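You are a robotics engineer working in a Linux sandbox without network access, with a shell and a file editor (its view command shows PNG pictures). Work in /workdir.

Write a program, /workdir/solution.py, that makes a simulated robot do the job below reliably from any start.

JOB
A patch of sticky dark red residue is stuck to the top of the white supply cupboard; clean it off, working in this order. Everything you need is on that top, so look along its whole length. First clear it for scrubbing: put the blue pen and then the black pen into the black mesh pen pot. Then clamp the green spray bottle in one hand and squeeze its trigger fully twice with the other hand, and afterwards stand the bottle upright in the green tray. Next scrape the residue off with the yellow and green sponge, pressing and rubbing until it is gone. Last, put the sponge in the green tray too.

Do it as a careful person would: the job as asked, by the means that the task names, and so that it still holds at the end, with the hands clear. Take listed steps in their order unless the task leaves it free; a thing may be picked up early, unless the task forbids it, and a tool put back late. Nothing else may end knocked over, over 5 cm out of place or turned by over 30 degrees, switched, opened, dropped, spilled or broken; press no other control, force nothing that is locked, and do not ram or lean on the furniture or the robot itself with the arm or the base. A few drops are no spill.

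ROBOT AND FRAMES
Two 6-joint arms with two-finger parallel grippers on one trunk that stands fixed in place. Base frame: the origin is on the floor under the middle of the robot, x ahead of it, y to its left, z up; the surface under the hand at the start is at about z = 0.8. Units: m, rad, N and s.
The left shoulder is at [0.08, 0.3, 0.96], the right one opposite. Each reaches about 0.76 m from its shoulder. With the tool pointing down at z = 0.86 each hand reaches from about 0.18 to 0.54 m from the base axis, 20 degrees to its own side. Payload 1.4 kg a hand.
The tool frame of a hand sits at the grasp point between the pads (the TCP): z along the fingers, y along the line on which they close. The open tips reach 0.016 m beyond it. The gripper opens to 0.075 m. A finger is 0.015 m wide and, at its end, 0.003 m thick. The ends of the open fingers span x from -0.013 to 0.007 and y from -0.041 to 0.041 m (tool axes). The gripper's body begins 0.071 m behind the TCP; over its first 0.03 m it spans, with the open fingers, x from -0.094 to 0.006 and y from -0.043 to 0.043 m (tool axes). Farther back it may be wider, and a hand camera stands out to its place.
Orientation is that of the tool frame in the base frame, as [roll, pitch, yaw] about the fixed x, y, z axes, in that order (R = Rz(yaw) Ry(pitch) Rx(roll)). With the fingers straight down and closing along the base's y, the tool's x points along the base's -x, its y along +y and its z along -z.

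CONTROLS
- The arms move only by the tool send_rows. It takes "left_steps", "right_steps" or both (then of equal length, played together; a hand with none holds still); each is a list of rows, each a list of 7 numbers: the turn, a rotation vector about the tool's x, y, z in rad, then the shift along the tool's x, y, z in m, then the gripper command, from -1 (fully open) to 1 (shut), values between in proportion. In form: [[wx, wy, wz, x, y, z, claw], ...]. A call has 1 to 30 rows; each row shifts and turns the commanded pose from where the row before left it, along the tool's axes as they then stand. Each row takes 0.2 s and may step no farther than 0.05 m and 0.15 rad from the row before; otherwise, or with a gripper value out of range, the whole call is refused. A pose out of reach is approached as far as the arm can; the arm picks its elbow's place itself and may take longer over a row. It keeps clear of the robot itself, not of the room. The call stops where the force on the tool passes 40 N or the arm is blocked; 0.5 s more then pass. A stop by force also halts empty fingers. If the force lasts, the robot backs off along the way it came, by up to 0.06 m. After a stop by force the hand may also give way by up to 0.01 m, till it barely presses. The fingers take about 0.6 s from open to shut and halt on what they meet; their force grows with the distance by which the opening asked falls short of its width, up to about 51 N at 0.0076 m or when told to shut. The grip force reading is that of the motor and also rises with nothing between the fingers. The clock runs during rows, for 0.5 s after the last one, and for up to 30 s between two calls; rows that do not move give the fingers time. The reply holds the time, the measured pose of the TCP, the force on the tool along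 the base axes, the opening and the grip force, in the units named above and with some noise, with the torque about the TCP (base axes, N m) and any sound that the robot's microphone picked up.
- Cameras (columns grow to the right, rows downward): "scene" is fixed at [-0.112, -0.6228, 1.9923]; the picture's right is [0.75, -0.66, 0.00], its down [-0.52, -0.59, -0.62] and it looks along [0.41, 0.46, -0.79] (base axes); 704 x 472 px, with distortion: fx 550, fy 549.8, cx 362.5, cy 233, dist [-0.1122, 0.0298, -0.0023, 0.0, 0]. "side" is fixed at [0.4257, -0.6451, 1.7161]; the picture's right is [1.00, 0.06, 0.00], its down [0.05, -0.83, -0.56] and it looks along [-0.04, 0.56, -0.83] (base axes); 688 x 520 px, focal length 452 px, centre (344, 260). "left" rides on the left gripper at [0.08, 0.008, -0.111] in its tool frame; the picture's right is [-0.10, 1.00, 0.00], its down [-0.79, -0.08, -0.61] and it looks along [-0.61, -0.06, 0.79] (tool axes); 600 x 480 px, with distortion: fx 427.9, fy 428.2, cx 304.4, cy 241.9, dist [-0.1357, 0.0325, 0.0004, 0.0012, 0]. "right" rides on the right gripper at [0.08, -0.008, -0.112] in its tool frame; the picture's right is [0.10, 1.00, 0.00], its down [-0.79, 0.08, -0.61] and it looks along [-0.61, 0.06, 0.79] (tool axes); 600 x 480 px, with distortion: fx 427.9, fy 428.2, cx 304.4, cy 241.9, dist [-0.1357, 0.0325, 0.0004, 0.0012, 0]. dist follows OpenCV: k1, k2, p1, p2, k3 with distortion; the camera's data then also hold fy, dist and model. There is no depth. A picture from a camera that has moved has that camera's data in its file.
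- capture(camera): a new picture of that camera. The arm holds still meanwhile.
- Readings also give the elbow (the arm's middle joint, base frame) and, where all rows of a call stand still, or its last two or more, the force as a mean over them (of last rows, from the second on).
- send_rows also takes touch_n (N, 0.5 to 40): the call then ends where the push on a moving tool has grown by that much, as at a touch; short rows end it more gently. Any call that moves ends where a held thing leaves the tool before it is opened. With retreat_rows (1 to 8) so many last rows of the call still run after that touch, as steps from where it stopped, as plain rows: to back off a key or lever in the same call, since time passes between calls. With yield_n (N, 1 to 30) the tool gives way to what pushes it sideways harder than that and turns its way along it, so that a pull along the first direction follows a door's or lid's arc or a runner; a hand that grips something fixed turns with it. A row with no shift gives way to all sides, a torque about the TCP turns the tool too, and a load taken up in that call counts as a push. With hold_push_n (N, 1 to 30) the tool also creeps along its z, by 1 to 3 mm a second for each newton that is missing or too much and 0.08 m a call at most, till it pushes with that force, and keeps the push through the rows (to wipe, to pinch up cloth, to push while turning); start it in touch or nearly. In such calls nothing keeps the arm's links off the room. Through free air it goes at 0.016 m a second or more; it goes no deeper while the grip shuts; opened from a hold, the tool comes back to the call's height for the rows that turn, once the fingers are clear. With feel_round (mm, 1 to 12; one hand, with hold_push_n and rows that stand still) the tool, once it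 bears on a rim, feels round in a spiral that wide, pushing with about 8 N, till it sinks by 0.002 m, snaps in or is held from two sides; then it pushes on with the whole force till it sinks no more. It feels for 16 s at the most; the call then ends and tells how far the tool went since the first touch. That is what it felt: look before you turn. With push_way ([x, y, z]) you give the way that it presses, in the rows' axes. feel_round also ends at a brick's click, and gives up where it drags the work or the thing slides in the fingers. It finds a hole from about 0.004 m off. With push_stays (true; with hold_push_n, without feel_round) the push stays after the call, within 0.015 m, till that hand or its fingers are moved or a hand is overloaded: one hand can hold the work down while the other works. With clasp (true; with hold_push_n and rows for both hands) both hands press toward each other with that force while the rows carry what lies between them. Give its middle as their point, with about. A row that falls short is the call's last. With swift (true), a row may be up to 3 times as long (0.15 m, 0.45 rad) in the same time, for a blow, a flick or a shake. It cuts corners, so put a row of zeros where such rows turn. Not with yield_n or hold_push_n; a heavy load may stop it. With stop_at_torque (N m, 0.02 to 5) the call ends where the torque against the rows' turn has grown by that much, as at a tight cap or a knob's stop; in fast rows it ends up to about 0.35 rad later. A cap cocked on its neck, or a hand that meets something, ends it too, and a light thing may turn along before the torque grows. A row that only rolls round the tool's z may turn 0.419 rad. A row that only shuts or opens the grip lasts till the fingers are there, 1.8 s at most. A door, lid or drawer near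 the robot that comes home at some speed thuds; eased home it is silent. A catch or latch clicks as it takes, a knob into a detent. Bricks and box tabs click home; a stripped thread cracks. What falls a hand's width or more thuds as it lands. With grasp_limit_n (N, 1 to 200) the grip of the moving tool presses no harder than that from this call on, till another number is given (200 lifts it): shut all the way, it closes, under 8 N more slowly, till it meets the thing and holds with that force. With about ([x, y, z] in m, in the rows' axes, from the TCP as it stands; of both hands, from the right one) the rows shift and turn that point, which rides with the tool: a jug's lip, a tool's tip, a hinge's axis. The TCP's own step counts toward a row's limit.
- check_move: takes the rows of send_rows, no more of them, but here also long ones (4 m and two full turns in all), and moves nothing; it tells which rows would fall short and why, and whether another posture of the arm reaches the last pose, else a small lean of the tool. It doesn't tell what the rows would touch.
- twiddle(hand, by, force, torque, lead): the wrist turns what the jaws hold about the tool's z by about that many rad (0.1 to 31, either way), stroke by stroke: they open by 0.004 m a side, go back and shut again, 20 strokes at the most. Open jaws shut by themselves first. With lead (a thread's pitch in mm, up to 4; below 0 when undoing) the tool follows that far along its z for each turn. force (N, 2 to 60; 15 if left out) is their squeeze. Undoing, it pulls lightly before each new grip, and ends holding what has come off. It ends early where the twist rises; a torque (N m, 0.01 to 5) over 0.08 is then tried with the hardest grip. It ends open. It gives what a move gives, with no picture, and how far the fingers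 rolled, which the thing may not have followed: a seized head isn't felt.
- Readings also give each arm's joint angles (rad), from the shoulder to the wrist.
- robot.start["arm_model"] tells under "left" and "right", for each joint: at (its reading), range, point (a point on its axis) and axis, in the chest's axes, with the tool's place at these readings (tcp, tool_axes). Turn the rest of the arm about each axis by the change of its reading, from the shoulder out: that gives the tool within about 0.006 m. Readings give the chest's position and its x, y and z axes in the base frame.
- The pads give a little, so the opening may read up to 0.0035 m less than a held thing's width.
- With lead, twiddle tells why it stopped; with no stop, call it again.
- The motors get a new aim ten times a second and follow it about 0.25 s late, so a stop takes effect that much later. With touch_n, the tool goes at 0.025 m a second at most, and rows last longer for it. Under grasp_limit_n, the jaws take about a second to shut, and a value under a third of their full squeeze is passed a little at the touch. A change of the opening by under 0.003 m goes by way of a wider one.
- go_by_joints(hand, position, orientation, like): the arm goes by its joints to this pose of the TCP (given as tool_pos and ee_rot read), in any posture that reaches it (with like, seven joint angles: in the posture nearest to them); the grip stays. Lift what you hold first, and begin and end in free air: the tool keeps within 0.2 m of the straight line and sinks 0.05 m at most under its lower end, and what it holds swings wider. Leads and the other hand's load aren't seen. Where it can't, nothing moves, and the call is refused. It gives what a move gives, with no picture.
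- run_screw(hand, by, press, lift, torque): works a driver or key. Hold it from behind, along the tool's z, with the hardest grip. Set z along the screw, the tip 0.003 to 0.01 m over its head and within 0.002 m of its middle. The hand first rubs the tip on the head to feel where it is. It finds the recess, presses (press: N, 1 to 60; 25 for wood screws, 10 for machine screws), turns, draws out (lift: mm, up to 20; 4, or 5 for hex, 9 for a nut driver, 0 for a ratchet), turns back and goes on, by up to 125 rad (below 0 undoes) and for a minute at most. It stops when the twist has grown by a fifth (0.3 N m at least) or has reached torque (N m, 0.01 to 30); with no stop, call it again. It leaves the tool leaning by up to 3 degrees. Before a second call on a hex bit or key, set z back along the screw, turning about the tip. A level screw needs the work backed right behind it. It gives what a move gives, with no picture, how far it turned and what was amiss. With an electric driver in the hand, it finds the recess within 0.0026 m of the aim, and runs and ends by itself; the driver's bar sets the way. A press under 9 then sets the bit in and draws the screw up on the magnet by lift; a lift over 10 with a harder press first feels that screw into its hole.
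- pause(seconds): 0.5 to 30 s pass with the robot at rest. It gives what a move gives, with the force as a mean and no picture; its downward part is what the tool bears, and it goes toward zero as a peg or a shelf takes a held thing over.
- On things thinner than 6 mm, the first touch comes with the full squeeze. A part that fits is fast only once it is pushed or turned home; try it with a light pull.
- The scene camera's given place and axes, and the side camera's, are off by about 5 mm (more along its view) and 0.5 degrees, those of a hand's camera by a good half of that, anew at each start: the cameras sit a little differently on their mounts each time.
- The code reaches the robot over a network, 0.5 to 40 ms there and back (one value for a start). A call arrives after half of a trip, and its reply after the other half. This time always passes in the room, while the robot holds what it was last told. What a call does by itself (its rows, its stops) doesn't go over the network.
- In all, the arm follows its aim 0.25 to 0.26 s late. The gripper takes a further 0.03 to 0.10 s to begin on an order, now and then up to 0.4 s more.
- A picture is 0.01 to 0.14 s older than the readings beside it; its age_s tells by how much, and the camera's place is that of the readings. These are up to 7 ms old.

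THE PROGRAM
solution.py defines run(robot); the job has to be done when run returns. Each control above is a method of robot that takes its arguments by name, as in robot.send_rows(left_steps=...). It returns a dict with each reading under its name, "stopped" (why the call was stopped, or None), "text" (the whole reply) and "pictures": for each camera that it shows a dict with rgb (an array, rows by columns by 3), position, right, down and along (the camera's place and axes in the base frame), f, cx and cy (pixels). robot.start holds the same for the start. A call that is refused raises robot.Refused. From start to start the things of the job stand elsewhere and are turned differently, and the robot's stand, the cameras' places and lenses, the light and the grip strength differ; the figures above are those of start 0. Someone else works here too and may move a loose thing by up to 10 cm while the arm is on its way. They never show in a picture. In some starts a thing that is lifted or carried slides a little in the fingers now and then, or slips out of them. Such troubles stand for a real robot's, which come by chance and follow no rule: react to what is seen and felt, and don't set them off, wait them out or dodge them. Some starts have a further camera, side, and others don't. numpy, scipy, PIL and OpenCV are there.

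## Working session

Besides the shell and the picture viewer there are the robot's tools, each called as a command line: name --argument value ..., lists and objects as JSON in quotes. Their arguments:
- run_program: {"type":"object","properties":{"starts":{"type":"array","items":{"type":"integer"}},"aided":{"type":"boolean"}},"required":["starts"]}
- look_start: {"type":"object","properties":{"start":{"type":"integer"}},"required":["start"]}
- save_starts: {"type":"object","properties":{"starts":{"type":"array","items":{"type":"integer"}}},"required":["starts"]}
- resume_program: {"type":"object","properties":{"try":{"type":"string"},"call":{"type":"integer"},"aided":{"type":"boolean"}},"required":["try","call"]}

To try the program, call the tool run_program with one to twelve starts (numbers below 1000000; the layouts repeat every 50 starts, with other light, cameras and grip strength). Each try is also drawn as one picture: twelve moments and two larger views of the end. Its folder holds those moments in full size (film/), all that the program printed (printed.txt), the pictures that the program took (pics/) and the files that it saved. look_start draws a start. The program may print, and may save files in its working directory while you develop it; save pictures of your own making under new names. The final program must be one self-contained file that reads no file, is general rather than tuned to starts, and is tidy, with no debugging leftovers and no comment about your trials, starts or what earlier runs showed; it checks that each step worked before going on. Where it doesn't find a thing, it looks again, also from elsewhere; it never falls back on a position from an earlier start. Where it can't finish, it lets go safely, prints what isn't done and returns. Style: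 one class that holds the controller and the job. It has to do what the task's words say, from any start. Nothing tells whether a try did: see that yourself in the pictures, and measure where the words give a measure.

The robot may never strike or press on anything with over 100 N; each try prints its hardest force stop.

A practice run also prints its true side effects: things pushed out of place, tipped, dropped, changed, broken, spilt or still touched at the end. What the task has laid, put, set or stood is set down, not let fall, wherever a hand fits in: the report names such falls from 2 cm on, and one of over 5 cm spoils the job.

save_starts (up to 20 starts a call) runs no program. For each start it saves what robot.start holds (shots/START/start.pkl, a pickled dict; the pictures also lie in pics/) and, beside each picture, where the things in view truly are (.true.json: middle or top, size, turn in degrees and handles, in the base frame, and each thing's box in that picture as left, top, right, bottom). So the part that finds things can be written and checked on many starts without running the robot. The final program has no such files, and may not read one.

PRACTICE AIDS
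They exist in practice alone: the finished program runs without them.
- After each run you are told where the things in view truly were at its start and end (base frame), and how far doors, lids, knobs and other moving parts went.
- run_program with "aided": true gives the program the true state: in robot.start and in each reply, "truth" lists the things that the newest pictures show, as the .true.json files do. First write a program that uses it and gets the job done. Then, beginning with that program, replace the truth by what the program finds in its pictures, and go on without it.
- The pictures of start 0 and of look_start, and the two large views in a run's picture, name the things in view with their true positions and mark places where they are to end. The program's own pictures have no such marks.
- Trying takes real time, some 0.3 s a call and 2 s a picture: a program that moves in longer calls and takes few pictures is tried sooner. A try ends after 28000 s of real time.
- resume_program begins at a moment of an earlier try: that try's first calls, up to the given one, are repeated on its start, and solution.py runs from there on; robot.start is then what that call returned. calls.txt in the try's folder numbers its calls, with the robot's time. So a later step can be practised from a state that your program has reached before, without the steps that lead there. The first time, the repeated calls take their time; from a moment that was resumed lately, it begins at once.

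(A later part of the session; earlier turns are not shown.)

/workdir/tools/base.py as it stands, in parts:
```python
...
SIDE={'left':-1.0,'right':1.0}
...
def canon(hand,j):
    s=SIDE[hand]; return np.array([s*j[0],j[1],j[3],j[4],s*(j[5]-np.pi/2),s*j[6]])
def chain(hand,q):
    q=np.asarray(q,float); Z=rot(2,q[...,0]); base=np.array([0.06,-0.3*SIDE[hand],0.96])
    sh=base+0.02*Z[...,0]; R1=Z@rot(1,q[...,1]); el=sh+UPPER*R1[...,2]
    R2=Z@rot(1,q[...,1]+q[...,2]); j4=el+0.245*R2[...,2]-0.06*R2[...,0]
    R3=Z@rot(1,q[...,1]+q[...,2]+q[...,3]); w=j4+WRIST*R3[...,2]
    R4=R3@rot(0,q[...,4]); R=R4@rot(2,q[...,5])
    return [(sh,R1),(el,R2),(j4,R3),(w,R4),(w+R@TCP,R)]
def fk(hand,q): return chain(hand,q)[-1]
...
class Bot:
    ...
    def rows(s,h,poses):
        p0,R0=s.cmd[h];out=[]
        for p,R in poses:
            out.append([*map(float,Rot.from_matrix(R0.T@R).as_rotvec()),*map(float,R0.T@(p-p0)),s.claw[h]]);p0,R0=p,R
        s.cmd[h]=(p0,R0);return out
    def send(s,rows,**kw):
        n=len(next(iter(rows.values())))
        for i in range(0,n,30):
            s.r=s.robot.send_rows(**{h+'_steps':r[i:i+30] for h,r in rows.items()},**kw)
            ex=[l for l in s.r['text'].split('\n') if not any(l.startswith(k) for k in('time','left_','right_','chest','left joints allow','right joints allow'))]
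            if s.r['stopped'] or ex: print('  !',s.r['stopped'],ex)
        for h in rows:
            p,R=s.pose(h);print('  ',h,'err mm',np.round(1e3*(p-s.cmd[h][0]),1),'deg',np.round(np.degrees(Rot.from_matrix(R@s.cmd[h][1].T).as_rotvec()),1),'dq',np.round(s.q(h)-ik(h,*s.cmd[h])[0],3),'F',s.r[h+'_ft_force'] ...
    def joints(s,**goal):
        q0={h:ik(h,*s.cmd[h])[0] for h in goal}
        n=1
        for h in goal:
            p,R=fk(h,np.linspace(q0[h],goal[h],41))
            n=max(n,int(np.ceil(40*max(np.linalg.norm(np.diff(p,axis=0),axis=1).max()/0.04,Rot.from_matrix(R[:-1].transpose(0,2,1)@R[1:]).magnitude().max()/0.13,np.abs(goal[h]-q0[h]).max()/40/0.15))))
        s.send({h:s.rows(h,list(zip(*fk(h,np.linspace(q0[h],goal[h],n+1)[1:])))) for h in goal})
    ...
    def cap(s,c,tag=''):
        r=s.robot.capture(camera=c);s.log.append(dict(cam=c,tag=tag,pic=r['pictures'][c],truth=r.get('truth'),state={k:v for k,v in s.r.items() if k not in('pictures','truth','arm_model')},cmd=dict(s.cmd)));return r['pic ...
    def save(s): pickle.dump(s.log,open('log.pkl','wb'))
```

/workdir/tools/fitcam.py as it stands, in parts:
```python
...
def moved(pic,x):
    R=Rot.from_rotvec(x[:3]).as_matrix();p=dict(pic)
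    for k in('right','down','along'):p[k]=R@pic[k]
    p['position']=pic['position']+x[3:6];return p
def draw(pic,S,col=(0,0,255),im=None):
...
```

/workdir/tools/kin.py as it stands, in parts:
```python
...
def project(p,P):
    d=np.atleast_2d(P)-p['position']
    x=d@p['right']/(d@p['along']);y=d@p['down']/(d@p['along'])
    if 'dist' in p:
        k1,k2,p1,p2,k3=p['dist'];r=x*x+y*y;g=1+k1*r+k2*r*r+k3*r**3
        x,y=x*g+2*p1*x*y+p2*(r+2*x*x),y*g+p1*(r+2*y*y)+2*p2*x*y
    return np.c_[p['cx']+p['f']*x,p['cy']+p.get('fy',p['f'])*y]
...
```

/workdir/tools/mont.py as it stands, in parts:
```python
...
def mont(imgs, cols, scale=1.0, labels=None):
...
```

View /workdir/view/a.png

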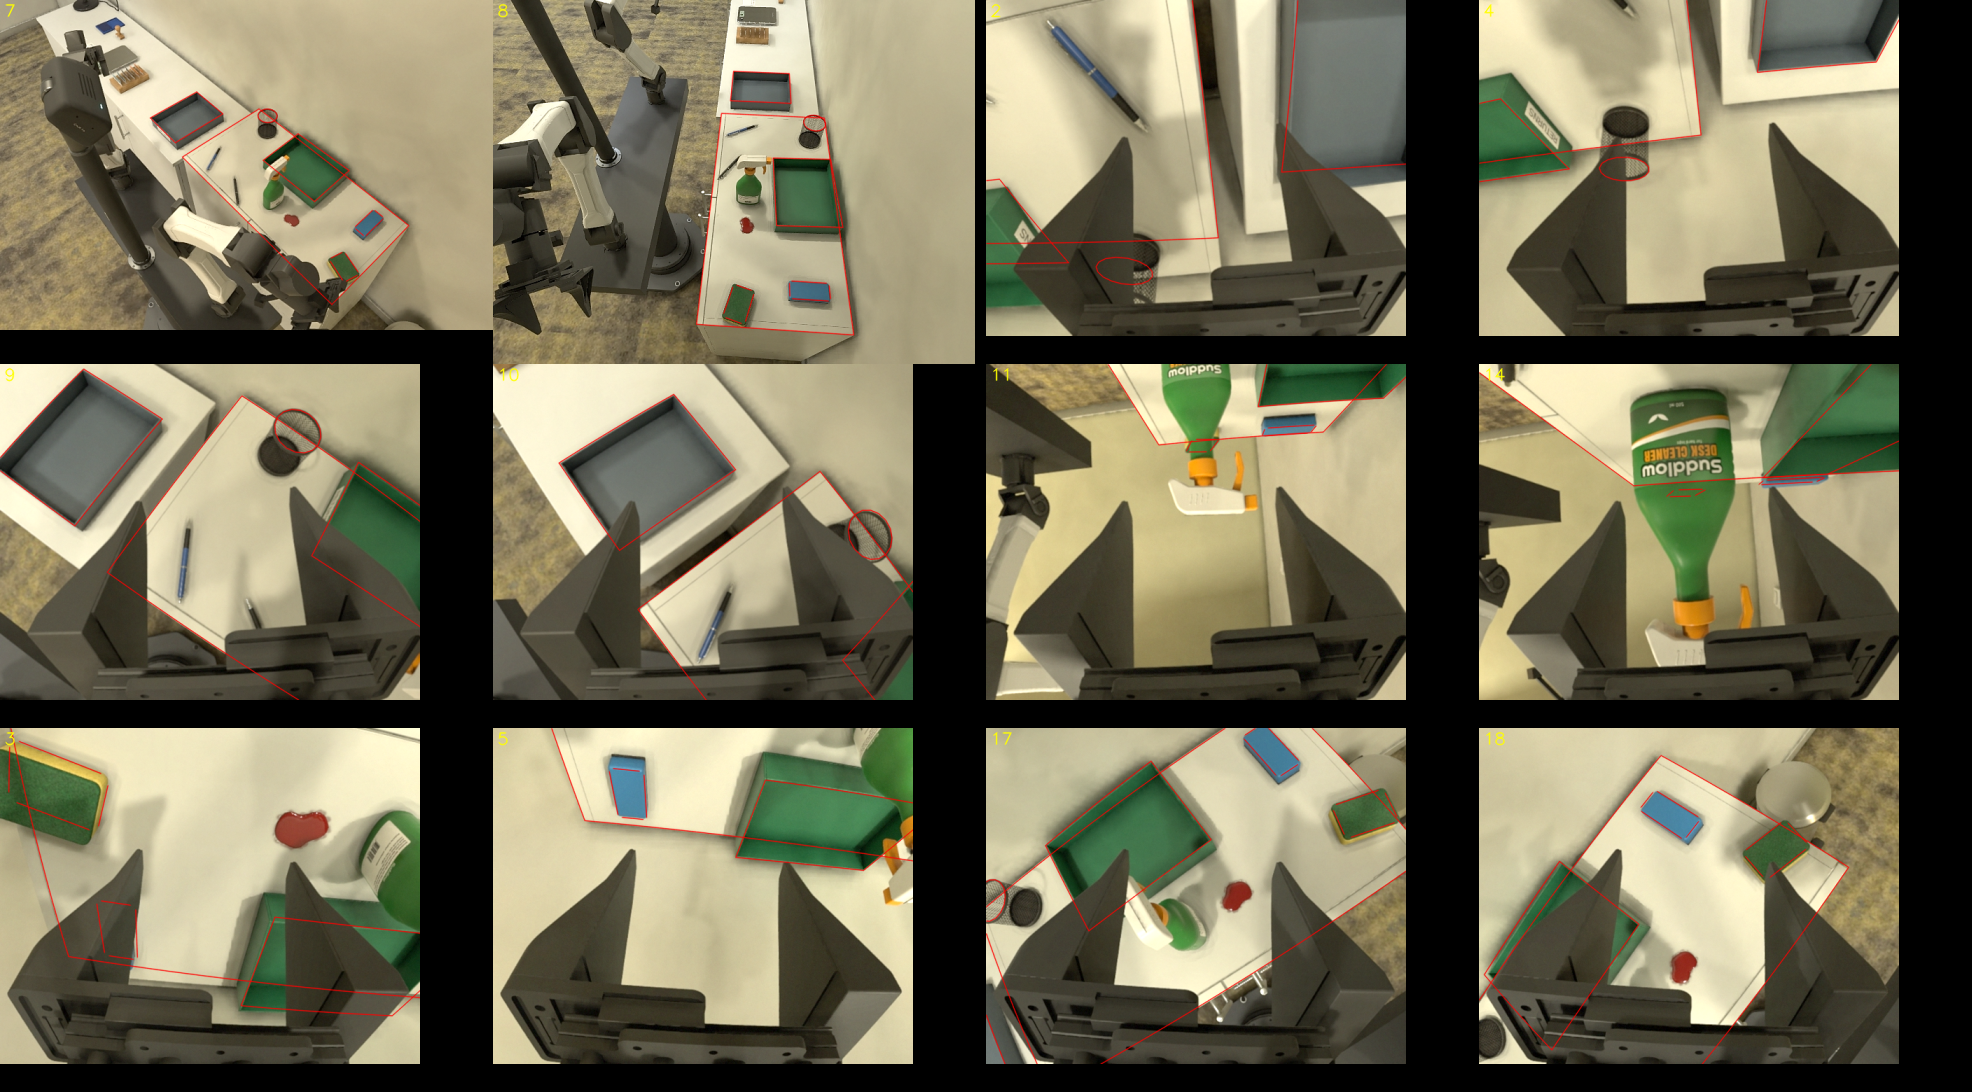

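```bash
cd /workdir; cat > tools/coll.py <<'EOF'
def hand_spheres(opening):
    g=opening/2
    finger=[(-0.001,0.002,0.010,0.007),(-0.002,0.003,0.0,0.007),(-0.013,0.003,-0.003,0.007),(-0.003,0.006,-0.014,0.009),(-0.021,0.006,-0.015,0.009),
            (-0.005,0.009,-0.031,0.011),(-0.022,0.009,-0.032,0.011),(-0.039,0.009,-0.033,0.011),
            (-0.008,0.013,-0.054,0.015),(-0.032,0.013,-0.054,0.015),(-0.056,0.013,-0.052,0.015),(-0.080,0.013,-0.058,0.015)]
    out=[(x,s*(g+y),z,r) for s in(-1,1) for x,y,z,r in finger]
    out+=[(x,y,-0.084,0.019) for x in(-0.010,-0.044,-0.078) for y in(-0.028,0,0.028)]
    out+=[(-0.044,0,-0.115,0.034),(-0.044,0,-0.145,0.034),(-0.08,0,-0.112,0.022)]
    out+=[(x,0.0,-0.123,0.011) for x in(0.0,0.02,0.04,0.06)]+[(0.087,0,-0.121,0.024)]
    return np.array(out)
LINKS=[np.array([(0,0,z,0.042) for z in(0.0,0.05,0.10,0.15,0.20)]+[(0,0,0.264,0.052)]),
       np.array([(-0.04,0,0.02,0.045)]+[(-0.06,0,z,0.038) for z in(0.06,0.11,0.16,0.2)]+[(-0.06,0,0.245,0.046)]),
       np.array([(-0.03,0,0.03,0.04),(-0.066,0,0.074,0.044)]),
       np.array([(0,0,0,0.038)])]
def spheres(hand,q,tool):
    out=[p[...,None,:]+S[:,:3]@np.swapaxes(R,-1,-2) for (p,R),S in zip(chain(hand,q),LINKS+[tool])]
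    return np.concatenate(out,-2),np.concatenate([S[:,3] for S in LINKS+[tool]])
EOF
cat > /tmp/t.py <<'EOF'
import sys;sys.path.insert(0,'tools')
from fitcam import *
exec(open('tools/coll.py').read())
log=pickle.load(open('runs/004_start0/log.pkl','rb'));fit=pickle.load(open('view/fit_004_start0.pkl','rb'))
ims=[]
for i in (6,16,8,15):
    l=log[i];pic=moved(l['pic'],fit[7 if l['cam']=='scene' else 8])
    P=np.array([[-0.12,-0.4,0.893],[0.16,-0.4,0.893],[0.16,0.4,0.893],[-0.12,0.4,0.893]])
    S=[(P[k],P[(k+1)%4]) for k in range(4)]+[(np.array([0,0,.893]),np.array([0,0,1.6]))]
    im=draw(pic,S);im=cv2.resize(im,None,fx=1.4,fy=1.4,interpolation=cv2.INTER_CUBIC)
    for h in SIDE:
        C,r=spheres(h,canon(h,l['state'][h+'_joint angles']),hand_spheres(.075))
        for c,rr,uv in zip(C,r,project(pic,C)):
            cv2.circle(im,tuple((uv*1.4).astype(int)),int(1.4*rr*pic['f']/((c-pic['position'])@pic['along'])),(0,255,0),1,cv2.LINE_AA)
    ims.append(im)
cv2.imwrite('view/a.png',mont(ims,2))
EOF
python3 /tmp/t.py
```

```text
(no output)
```

View /workdir/view/a.png

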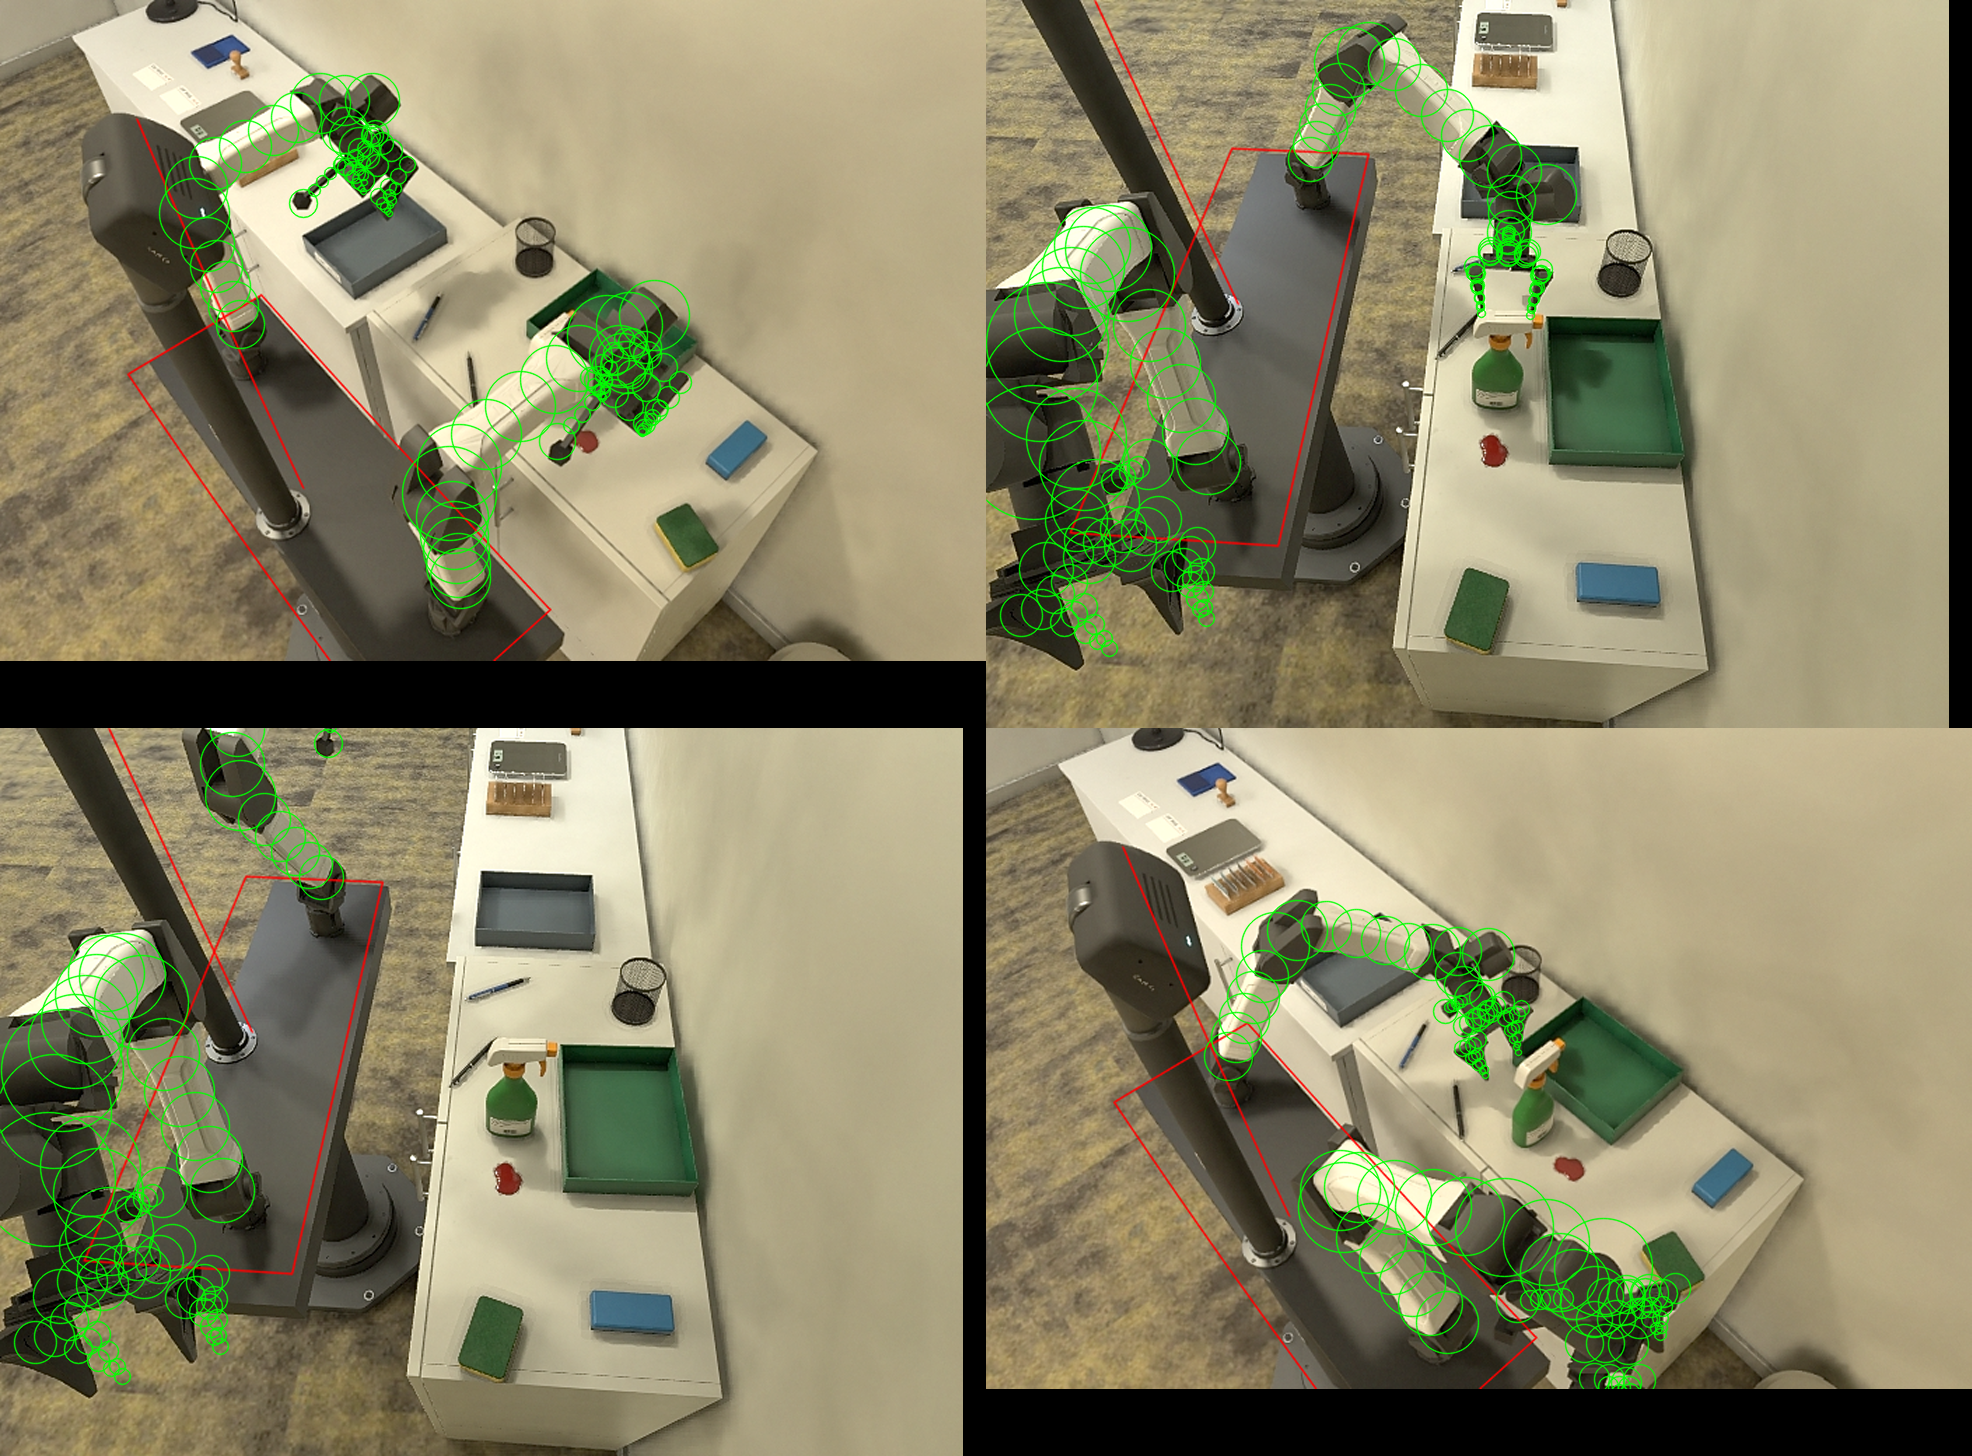

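```bash
cd /workdir; cat >> tools/coll.py <<'EOF'
def block(x,y,z0,z1,hx,hy,r=0.0,yaw=0.0): return (x,y,(z0+z1)/2,hx,hy,(z1-z0)/2,r,yaw)
def gaps(C,B):
    B=np.asarray(B);d=C[...,None,:]-B[:,:3];c,s=np.cos(B[:,7]),np.sin(B[:,7])
    u=np.abs(d[...,0]*c+d[...,1]*s)-B[:,3];v=np.abs(d[...,1]*c-d[...,0]*s)-B[:,4];w=np.abs(d[...,2])-B[:,5]
    f=np.hypot(np.maximum(u,0),np.maximum(v,0))+np.minimum(np.maximum(u,v),0)-B[:,6]
    return (np.hypot(np.maximum(f,0),np.maximum(w,0))+np.minimum(np.maximum(f,w),0)).min(-1)
def clearance(hand,q,B,tool):
    C,r=spheres(hand,q,tool);g=(gaps(C[...,1:,:],B)-r[1:]).min(-1)
    own=np.linalg.norm(C[...,15:,None,:]-C[...,None,:10,:],axis=-1)-r[15:,None]-r[:10]
    return np.minimum(g,own.min((-1,-2))+0.02)
EOF
cat > tools/exp2.py <<'EOF'
def run(robot):
    b=Bot(robot);T=robot.start['truth'];d={}
    for t in T:
        if 'top' not in t: d.setdefault(t['name'],t)
    w=d['whiteboard wiper']['centre'];x0=w[0]-0.304;y0=w[1]-0.1
    bo=d['small spray bottle']['centre'];po=d['pen pot']['centre']
    B=[block(.5,0,0,.85,.3,1.5),block(x0+.93,0,0,3,.5,2),block(bo[0],bo[1],.8,1.025,0,0,.06),block(po[0],po[1],.8,.9,0,0,.04),block(0.04,0,0,.89,.14,.45),block(-.04,0,0,2,0,0,.035),block(0,0,1.5,1.8,.1,.12)]
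    tool=hand_spheres(.075);rng=np.random.default_rng(1)
    b.cap('left','start');b.cap('right','start')
    b.send({h:b.rows(h,[(b.cmd[h][0]+[0,0,0.03*k],b.cmd[h][1]) for k in(1,2,3)]) for h in SIDE})
    mir=np.array([-1,1,1,1,-1,-1]);hi=np.array([0,0,1.5,1.2,0,0.]);pk=np.array([1.2,-0.5,1.7,1.0,0,0])
    b.joints(left=hi,right=hi);b.joints(left=pk,right=pk*mir);b.cap('scene');b.cap('side')
    tr=d['returns tray']['centre']
    feat=np.array([[x0,y0,.8],[x0+.418,y0,.8],[x0+.418,y0+.8,.8],[x0,y0+.8,.8],w,po,d['sponge']['centre']]+[[tr[0]+a,tr[1]+c,.85] for a in(-.1,.1) for c in(-.13,.13)]+[[x0+.16+a,y0+1+c,.78] for a in(-.13,.13) for c in(-.1,.1)])
    for h in SIDE:
        qs=rng.uniform([-1.0,-.6,.6,-0.6,-1.3,-1.9],[1.0,1.2,2.5,1.45,1.3,1.9],(30000,6))
        p,R=fk(h,qs);dd=np.einsum('nij,nki->nkj',R,feat[None]-(p+R@[.08,0,-.112])[:,None])
        z=dd@[-.61,0,.79];v=dd@[-.79,0,-.61]/z;u=dd[...,1]/z
        vis=(z>.1)&(np.abs(u)<.62)&(v>-.5)&((v<-.05)|((np.abs(u)<.2)&(v<.25)))&(z<.75)
        qs=qs[vis.sum(1)>=4];qs=qs[clearance(h,qs,B,tool)>.045][:200];qs=qs[(fk(h,qs)[0][:,1]*-SIDE[h])>-0.1]
        sel=[0]
        for k in range(17): sel.append(int(np.argmax(np.linalg.norm(qs[:,None]-qs[sel],axis=2).min(1))))
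        qs=list(qs[sel]);cur=pk if h=='left' else pk*mir;home=cur
        while qs:
            qs.sort(key=lambda q:np.abs(q-cur).max());q=qs.pop(0)
            if clearance(h,np.linspace(cur,q,30),B,tool).min()<.035:
                if min(clearance(h,np.linspace(a,hi,30),B,tool).min() for a in(cur,q))<.035: continue
                b.joints(**{h:hi})
            b.joints(**{h:q});cur=q;b.cap(h)
        b.joints(**{h:hi});b.joints(**{h:home})
    b.save()
EOF
cat tools/base.py tools/coll.py tools/exp2.py > solution.py
```

```text
(no output)
```

run_program --starts '[0,3,9]' --aided true

```text
start 0: the program ran to its end; ended at 126 s after 80 calls; force stops 0; side effects: none; picture: runs/005_start0/film.png
truly, at the start (base frame, m): pen middle [0.406, 0.206, 0.805], turned 28.0 degrees; pen pot middle [0.664, 0.173, 0.849], turned 0.0 degrees; pen middle [0.372, 0.027, 0.805], turned 56.0 degrees; small spray bottle middle [0.448, -0.1, 0.912], turned -180.0 degrees; small spray bottle trigger middle [0.479, -0.1, 0.98], turned to -0.0 degrees (shut 0.0, open 20.0); returns tray top [0.624, -0.085, 0.803], turned 2.0 degrees; sponge middle [0.427, -0.447, 0.816]; returns tray middle [0.624, -0.085, 0.825], turned -178.0 degrees; packed tray middle [0.476, 0.5, 0.755], turned -90.0 degrees; whiteboard wiper middle [0.62, -0.4, 0.814], turned -180.0 degrees; right supply cupboard door middle [0.325, -0.299, 0.541], turned to 0.0 degrees (shut 0.0, open 108.0); left supply cupboard door middle [0.325, 0.099, 0.541], turned to 0.0 degrees (shut 0.0, open 108.0)
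truly, at the end (base frame, m): pen middle [0.406, 0.206, 0.805], turned 28.0 degrees; pen pot middle [0.664, 0.173, 0.849], turned 0.0 degrees; pen middle [0.372, 0.027, 0.805], turned 56.0 degrees; small spray bottle middle [0.448, -0.1, 0.912], turned -180.0 degrees; small spray bottle trigger middle [0.479, -0.1, 0.98], turned to -0.0 degrees (shut 0.0, open 20.0); returns tray top [0.624, -0.085, 0.803], turned 2.0 degrees; sponge middle [0.427, -0.447, 0.816]; returns tray middle [0.624, -0.085, 0.825], turned -178.0 degrees
truly, parts that move: small spray bottle trigger turns from 0 (shut) to 20 (open) degrees: -0 at the start, -0 to -0 on the way, -0 at the end; right supply cupboard door turns from 0 (shut) to 108 (open) degrees: 0 at the start, 0 to 0 on the way, 0 at the end; left supply cupboard door turns from 0 (shut) to 108 (open) degrees: 0 at the start, 0 to 0 on the way, 0 at the end
3.4 -0.2 -1.9] deg [ 0.3  0.1 -0.1] dq [ 0.004  0.017 -0.011  0.005  0.004  0.008] F [3.9, 0.5, 0.5]
   left err mm [-1.7 -4.5 -0.4] deg [-0.4 -0.3  0. ] dq [-0.012 -0.01   0.013 -0.008 -0.    -0.014] F [-2.7, -0.3, -3.0]
   left err mm [-0.4 -2.1  1.9] deg [-0.1  0.1 -0.2] dq [-0.001  0.001 -0.011  0.014  0.004  0.002] F [1.6, -0.3, 0.4]
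   right err mm [-2.4 -1.   1.2] deg [-0.1 -0.4  0.1] dq [-0.003 -0.013  0.013 -0.005  0.001 -0.004] F [1.0, -0.2, -0.7]
   right err mm [-1.2 -1.2  1. ] deg [-0.6 -0.  -0. ] dq [-0.001 -0.011  0.01  -0.005  0.01  -0.   ] F [-9.1, 6.9, -3.1]
   right err mm [ 2.4  3.5 -2.9] deg [0.5 0.3 0. ] dq [ 0.007  0.009 -0.    -0.003 -0.006  0.009] F [6.1, -5.4, 1.3]
   right err mm [ 1.1 -0.9  0.9] deg [ 0.2  0.3 -0. ] dq [ 0.003  0.01  -0.015  0.01   0.003  0.004] F [2.8, -2.2, 3.6]
   right err mm [ 0.2 -5.9  2.9] deg [-0.9 -0.2 -0.3] dq [-0.011 -0.004 -0.016  0.031  0.004 -0.027] F [-1.9, -1.3, 3.3]
   right err mm [-0.1 -1.2 -3.7] deg [0.2 0.4 0.4] dq [-0.005  0.002  0.011 -0.006 -0.007 -0.01 ] F [1.1, -1.8, -1.4]
   right err mm [ 1.1 -1.8  0.6] deg [-0.4 -0.  -0.4] dq [-0.004  0.001 -0.008  0.011  0.008 -0.005] F [-0.7, 0.2, -0.5]
   right err mm [-4.3  2.8 -1.2] deg [-0.   0.9  0.7] dq [ 0.006 -0.004  0.001  0.019 -0.005 -0.004] F [-5.4, 1.7, -1.8]
   right err mm [ 1.2 -1.4 -3.1] deg [-0.5  0.4  0.4] dq [-0.001  0.008  0.003 -0.002  0.004 -0.012] F [-2.2, 3.3, -4.4]
   right err mm [-3.2  4.4 -0.8] deg [-0.5  0.  -0.1] dq [ 0.006 -0.034  0.056 -0.037  0.012  0.015] F [-7.6, 4.0, -2.7]
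   right err mm [-0.5  0.5 -5.9] deg [ 0.   0.6 -0.2] dq [-0.002 -0.011  0.041 -0.025 -0.007  0.005] F [-2.2, -3.5, -5.7]
   right err mm [0.4 5.4 1.9] deg [0.3 0.1 0.6] dq [ 0.011  0.012 -0.017  0.004 -0.004  0.002] F [2.7, 3.1, 1.5]
   right err mm [-0.9  0.  -1.6] deg [-0.2  0.5  0.4] dq [ 0.003  0.006 -0.004  0.005  0.01  -0.004] F [0.3, -1.6, -1.0]
   right err mm [ 1.2 -0.3 -2.7] deg [-0.4  0.7  0.1] dq [ 0.004  0.008 -0.009  0.019  0.013 -0.016] F [-0.8, -2.9, 0.5]
   right err mm [ 1.1  0.6 -2.7] deg [ 0.5 -0.1 -0.2] dq [-0.003  0.002  0.007 -0.006 -0.007  0.008] F [-1.5, -3.6, -6.0]
   right err mm [ 0.9 -0.8  1.3] deg [0.6 0.1 0.3] dq [-0.007 -0.007 -0.003  0.    -0.014 -0.003] F [-0.3, 1.1, 3.2]
   right err mm [-0.7 -0.5  0.2] deg [-0.6 -0.3  0.5] dq [ 0.003 -0.009  0.01  -0.006  0.007 -0.01 ] F [-4.4, 1.0, -3.0]
   right err mm [-0.3 -2.1 -2. ] deg [ 0.1  0.3 -0.2] dq [-0.003  0.006  0.002 -0.003  0.002 -0.002] F [2.2, -0.3, 1.3]

start 3: the program ran to its end; ended at 131 s after 85 calls; force stops 0; side effects: none; picture: runs/005_start3/film.png
truly, at the start (base frame, m): pen middle [0.436, 0.287, 0.805], turned 137.0 degrees; pen pot middle [0.59, 0.225, 0.849], turned -102.0 degrees; pen middle [0.403, 0.172, 0.805], turned 14.0 degrees; small spray bottle middle [0.406, 0.04, 0.912], turned -177.0 degrees; small spray bottle trigger middle [0.437, 0.041, 0.98], turned to -0.0 degrees (shut 0.0, open 20.0); returns tray top [0.62, -0.01, 0.803], turned 0.0 degrees; sponge middle [0.498, -0.26, 0.816]; returns tray middle [0.62, -0.01, 0.825], turned 180.0 degrees; whiteboard wiper middle [0.62, -0.35, 0.814], turned -180.0 degrees; packed tray middle [0.476, 0.55, 0.755], turned -90.0 degrees; right supply cupboard door middle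 [0.325, -0.249, 0.541], turned to 0.0 degrees (shut 0.0, open 108.0); left supply cupboard door middle [0.325, 0.149, 0.541], turned to 0.0 degrees (shut 0.0, open 108.0)
truly, at the end (base frame, m): pen middle [0.436, 0.287, 0.805], turned 137.0 degrees; pen pot middle [0.59, 0.225, 0.849], turned -102.0 degrees; pen middle [0.403, 0.172, 0.805], turned 14.0 degrees; small spray bottle middle [0.406, 0.04, 0.912], turned -177.0 degrees; small spray bottle trigger middle [0.437, 0.041, 0.98], turned to -0.0 degrees (shut 0.0, open 20.0); returns tray top [0.62, -0.01, 0.803], turned 0.0 degrees; sponge middle [0.498, -0.26, 0.816]; returns tray middle [0.62, -0.01, 0.825], turned 180.0 degrees
truly, parts that move: small spray bottle trigger turns from 0 (shut) to 20 (open) degrees: -0 at the start, -0 to -0 on the way, -0 at the end; right supply cupboard door turns from 0 (shut) to 108 (open) degrees: 0 at the start, 0 to 0 on the way, 0 at the end; left supply cupboard door turns from 0 (shut) to 108 (open) degrees: 0 at the start, 0 to 0 on the way, 0 at the end
 -1.2  1.5] deg [-0.3  0.1 -0.5] dq [-0.003 -0.005 -0.004  0.007  0.007  0.003] F [-0.8, 1.2, -0.8]
   right err mm [-1.6  0.8 -1.2] deg [ 0.2 -0.2  0.4] dq [ 0.    -0.01   0.017 -0.01  -0.005 -0.005] F [-5.6, 0.1, -5.4]
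   right err mm [ 0.5 -0.8 -0.3] deg [-0.8 -0.1  0.3] dq [ 0.004 -0.001 -0.009 -0.004  0.009  0.003] F [1.4, 1.0, 0.5]
   right err mm [-2.3  0.  -0.7] deg [-0.5  0.1 -0. ] dq [ 0.001 -0.01   0.013 -0.002  0.007  0.001] F [-8.1, 2.6, -1.4]
   right err mm [ 1.  -0.1 -1.1] deg [ 0.   0.5 -0.3] dq [-0.002  0.006 -0.004  0.003 -0.001  0.007] F [3.8, 1.9, 3.3]
   right err mm [-0.1  1.8  1. ] deg [ 0.5 -0.4 -0.1] dq [ 0.001 -0.007  0.006 -0.005 -0.007  0.006] F [-6.2, -0.4, -4.1]
   right err mm [-0.9 -0.2  3.2] deg [0.4 0.1 0.2] dq [-0.001 -0.011  0.006  0.001 -0.007 -0.006] F [-1.3, 0.6, -0.3]
   right err mm [ 4.  -0.1 -0.4] deg [-0.7 -0.5  0.4] dq [ 0.005  0.011 -0.016 -0.002  0.012 -0.005] F [4.0, 0.7, 3.8]
   right err mm [ 3.3 -0.7  0.5] deg [-1.3 -0.8 -0. ] dq [ 0.009  0.002 -0.004 -0.027  0.016  0.006] F [1.7, 0.1, 2.5]
   right err mm [-1.4 -1.1 -0.1] deg [-0.2  0.7 -0.7] dq [-0.003 -0.014  0.014  0.006  0.011  0.003] F [-9.4, 3.1, -3.2]
   right err mm [ 0.6 -0.2  1.2] deg [ 0.2  0.8 -0.1] dq [-0.002  0.004 -0.007  0.011 -0.005  0.006] F [5.2, 0.4, 1.4]
   right err mm [ 0.2  1.  -4.5] deg [ 0.1  0.4 -0. ] dq [-0.002  0.007  0.009 -0.011 -0.006  0.002] F [0.9, -1.3, -2.7]
   right err mm [ 0.3  1.3 -0.2] deg [ 1.4 -0.1 -0.4] dq [-0.    -0.006 -0.008 -0.002 -0.013  0.006] F [1.1, -3.1, 2.7]
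   right err mm [-0.3  1.2 -0. ] deg [-0.2  0.1 -0.5] dq [ 0.009  0.011 -0.008  0.012  0.015  0.014] F [-1.7, 0.8, -1.0]
   right err mm [-3.4  0.3 -1.2] deg [-0.1  0.4 -0.4] dq [ 0.005 -0.01   0.014  0.001  0.01   0.008] F [-7.6, -1.5, -1.0]
   right err mm [ 0.5  0.3 -3.8] deg [-0.1  0.6 -0.4] dq [ 0.004  0.005  0.002 -0.003  0.015  0.005] F [5.0, -2.4, -0.8]
   right err mm [0.4 0.4 1.8] deg [ 0.8 -0.  -0.2] dq [-0.003 -0.005  0.001 -0.007 -0.008  0.006] F [-0.8, -1.2, -1.4]
   right err mm [ 3.5 -1.3 -0.8] deg [-0.6  0.2 -0.4] dq [ 0.01   0.006 -0.006 -0.018  0.014  0.024] F [3.5, -1.3, 2.0]
   right err mm [-2.5  0.3  1.1] deg [-0.7  0.  -0. ] dq [ 0.004 -0.017  0.02  -0.01   0.011  0.009] F [-0.4, -1.3, -0.2]
   right err mm [ 1.  -0.2 -1. ] deg [0.3 0.4 0.3] dq [-0.003  0.01  -0.008  0.006 -0.009 -0.007] F [3.4, -0.5, 0.7]
   right err mm [-0.6  1.4 -2.1] deg [ 0.2  0.5 -0.6] dq [ 0.011 -0.003  0.005  0.004  0.022  0.009] F [2.5, 0.2, 1.1]

start 9: the program ran to its end; ended at 130 s after 83 calls; force stops 0; side effects: none; picture: runs/005_start9/film.png
truly, at the start (base frame, m): pen middle [0.467, 0.257, 0.805], turned -64.0 degrees; pen pot middle [0.625, 0.283, 0.849], turned 142.0 degrees; pen middle [0.398, 0.102, 0.805], turned -93.0 degrees; small spray bottle middle [0.493, 0.038, 0.912], turned 146.0 degrees; small spray bottle trigger middle [0.518, 0.021, 0.98], turned to -0.0 degrees (shut 0.0, open 20.0); returns tray top [0.67, -0.01, 0.803], turned 0.0 degrees; sponge middle [0.459, -0.398, 0.816]; returns tray middle [0.67, -0.01, 0.825], turned 180.0 degrees; whiteboard wiper middle [0.67, -0.35, 0.814], turned -180.0 degrees; packed tray middle [0.526, 0.55, 0.755], turned -90.0 degrees; right supply cupboard door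 middle [0.375, -0.249, 0.541], turned to 0.0 degrees (shut 0.0, open 108.0); left supply cupboard door middle [0.375, 0.149, 0.541], turned to 0.0 degrees (shut 0.0, open 108.0)
truly, at the end (base frame, m): pen middle [0.467, 0.257, 0.805], turned -64.0 degrees; pen pot middle [0.625, 0.283, 0.849], turned 142.0 degrees; pen middle [0.398, 0.102, 0.805], turned -93.0 degrees; small spray bottle middle [0.493, 0.038, 0.912], turned 146.0 degrees; small spray bottle trigger middle [0.518, 0.021, 0.98], turned to -0.0 degrees (shut 0.0, open 20.0); returns tray top [0.67, -0.01, 0.803], turned 0.0 degrees; sponge middle [0.459, -0.398, 0.816]; returns tray middle [0.67, -0.01, 0.825], turned 180.0 degrees
truly, parts that move: small spray bottle trigger turns from 0 (shut) to 20 (open) degrees: -0 at the start, -0 to -0 on the way, -0 at the end; right supply cupboard door turns from 0 (shut) to 108 (open) degrees: 0 at the start, 0 to 0 on the way, 0 at the end; left supply cupboard door turns from 0 (shut) to 108 (open) degrees: 0 at the start, 0 to 0 on the way, 0 at the end
2.1 -1.   2.1] deg [-0.5 -0.6 -0. ] dq [ 0.001  0.    -0.009 -0.005  0.006 -0.001] F [1.3, -3.5, 4.4]
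   right err mm [ 0.9 -0.8  1.3] deg [-0.2  0.2 -0.1] dq [ 0.003 -0.    -0.008  0.006  0.008  0.004] F [1.6, -1.6, 2.1]
   right err mm [-1.9  0.2  2. ] deg [-0.  -0.7 -0. ] dq [-0.006 -0.01   0.01  -0.002 -0.009 -0.008] F [-3.4, 2.8, -2.3]
   right err mm [ 0.8 -1.3 -3.6] deg [-0.6  1.1 -0.5] dq [-0.003  0.011  0.001  0.005  0.006  0.007] F [-1.7, -0.1, -2.7]
   right err mm [1.  0.  1.5] deg [ 0.   0.1 -0.2] dq [-0.003  0.004 -0.008  0.007 -0.002  0.001] F [0.9, -0.3, 3.2]
   right err mm [-2.8  0.7 -1.9] deg [-0.6  0.1 -0.1] dq [ 0.006 -0.01   0.008  0.014  0.013 -0.01 ] F [-4.2, -0.4, 0.4]
   right err mm [2.3 0.8 4.7] deg [ 0.5 -0.7 -0. ] dq [-0.004  0.001 -0.008 -0.007 -0.002 -0.006] F [3.4, 1.6, 2.1]
   right err mm [-1.7 -0.  -0.8] deg [0.1 0.5 0.1] dq [-0.001 -0.002  0.003  0.002 -0.008 -0.001] F [-0.6, 1.6, 1.0]
   right err mm [ 0.8 -2.6  2.3] deg [ 0.3 -0.3 -0.7] dq [-0.003 -0.011  0.008 -0.004  0.007  0.008] F [2.0, 1.5, 2.0]
   right err mm [-1.2  2.9 -2.1] deg [ 0.5  0.7 -0.2] dq [ 0.007  0.01  -0.013  0.018 -0.017  0.014] F [0.2, 6.2, -0.3]
   right err mm [-1.8  0.1  2.6] deg [-0.1 -0.7 -0.1] dq [ 0.005 -0.009  0.007 -0.002  0.007  0.006] F [-7.8, -4.8, -4.1]
   right err mm [ 0.9 -0.7  2.2] deg [-0.7  0.1  0.1] dq [-0.005  0.003 -0.01   0.007  0.002 -0.013] F [0.8, 0.6, 3.5]
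   right err mm [-2.2 -0.   4.3] deg [ 0.3 -0.1 -0.2] dq [ 0.007 -0.012 -0.006  0.012  0.009  0.006] F [-0.9, 1.1, -1.0]
   right err mm [-1.6 -0.4 -0.8] deg [-0.4 -0.2  0.3] dq [ 0.002 -0.009  0.013 -0.006  0.003 -0.007] F [0.0, 0.0, 0.3]
   right err mm [-1.5 -3.9  2.6] deg [ 0.4  0.8 -1. ] dq [-0.004 -0.019  0.023 -0.008  0.01   0.019] F [-12.3, -0.8, 1.9]
   right err mm [ 2.1 -1.   3.4] deg [-0.1 -0.5  0.1] dq [ 0.001  0.005 -0.012 -0.001 -0.005  0.002] F [2.6, -2.1, 2.8]
   right err mm [-3.8 -2.8  0.3] deg [-0.6  0.2 -0.4] dq [-0.006 -0.011  0.015 -0.007  0.009 -0.002] F [-2.5, 2.8, 0.8]
   right err mm [  2.5  -1.  -10.2] deg [-0.5  1.1 -0.6] dq [-0.002  0.015  0.006  0.001  0.01  -0.001] F [0.4, -1.0, -1.2]
   right err mm [1.5 0.6 2.8] deg [-0.  -0.6  0.4] dq [ 0.005  0.007 -0.011 -0.006 -0.005  0.001] F [0.3, 1.0, -0.3]
   right err mm [-4.4 -0.5 -1.1] deg [ 0.3  0.6 -0.2] dq [-0.005 -0.007  0.01   0.01  -0.007  0.002] F [-3.1, -1.0, -0.9]
   right err mm [ 0.1  1.4 -0.1] deg [ 0.4  0.5 -0.5] dq [ 0.013  0.004 -0.009  0.014  0.019  0.007] F [2.6, 0.5, 2.3]
```

```bash
ls /workdir/runs
```

```text
003_start0
004_start0
005_start0
005_start3
005_start9
```

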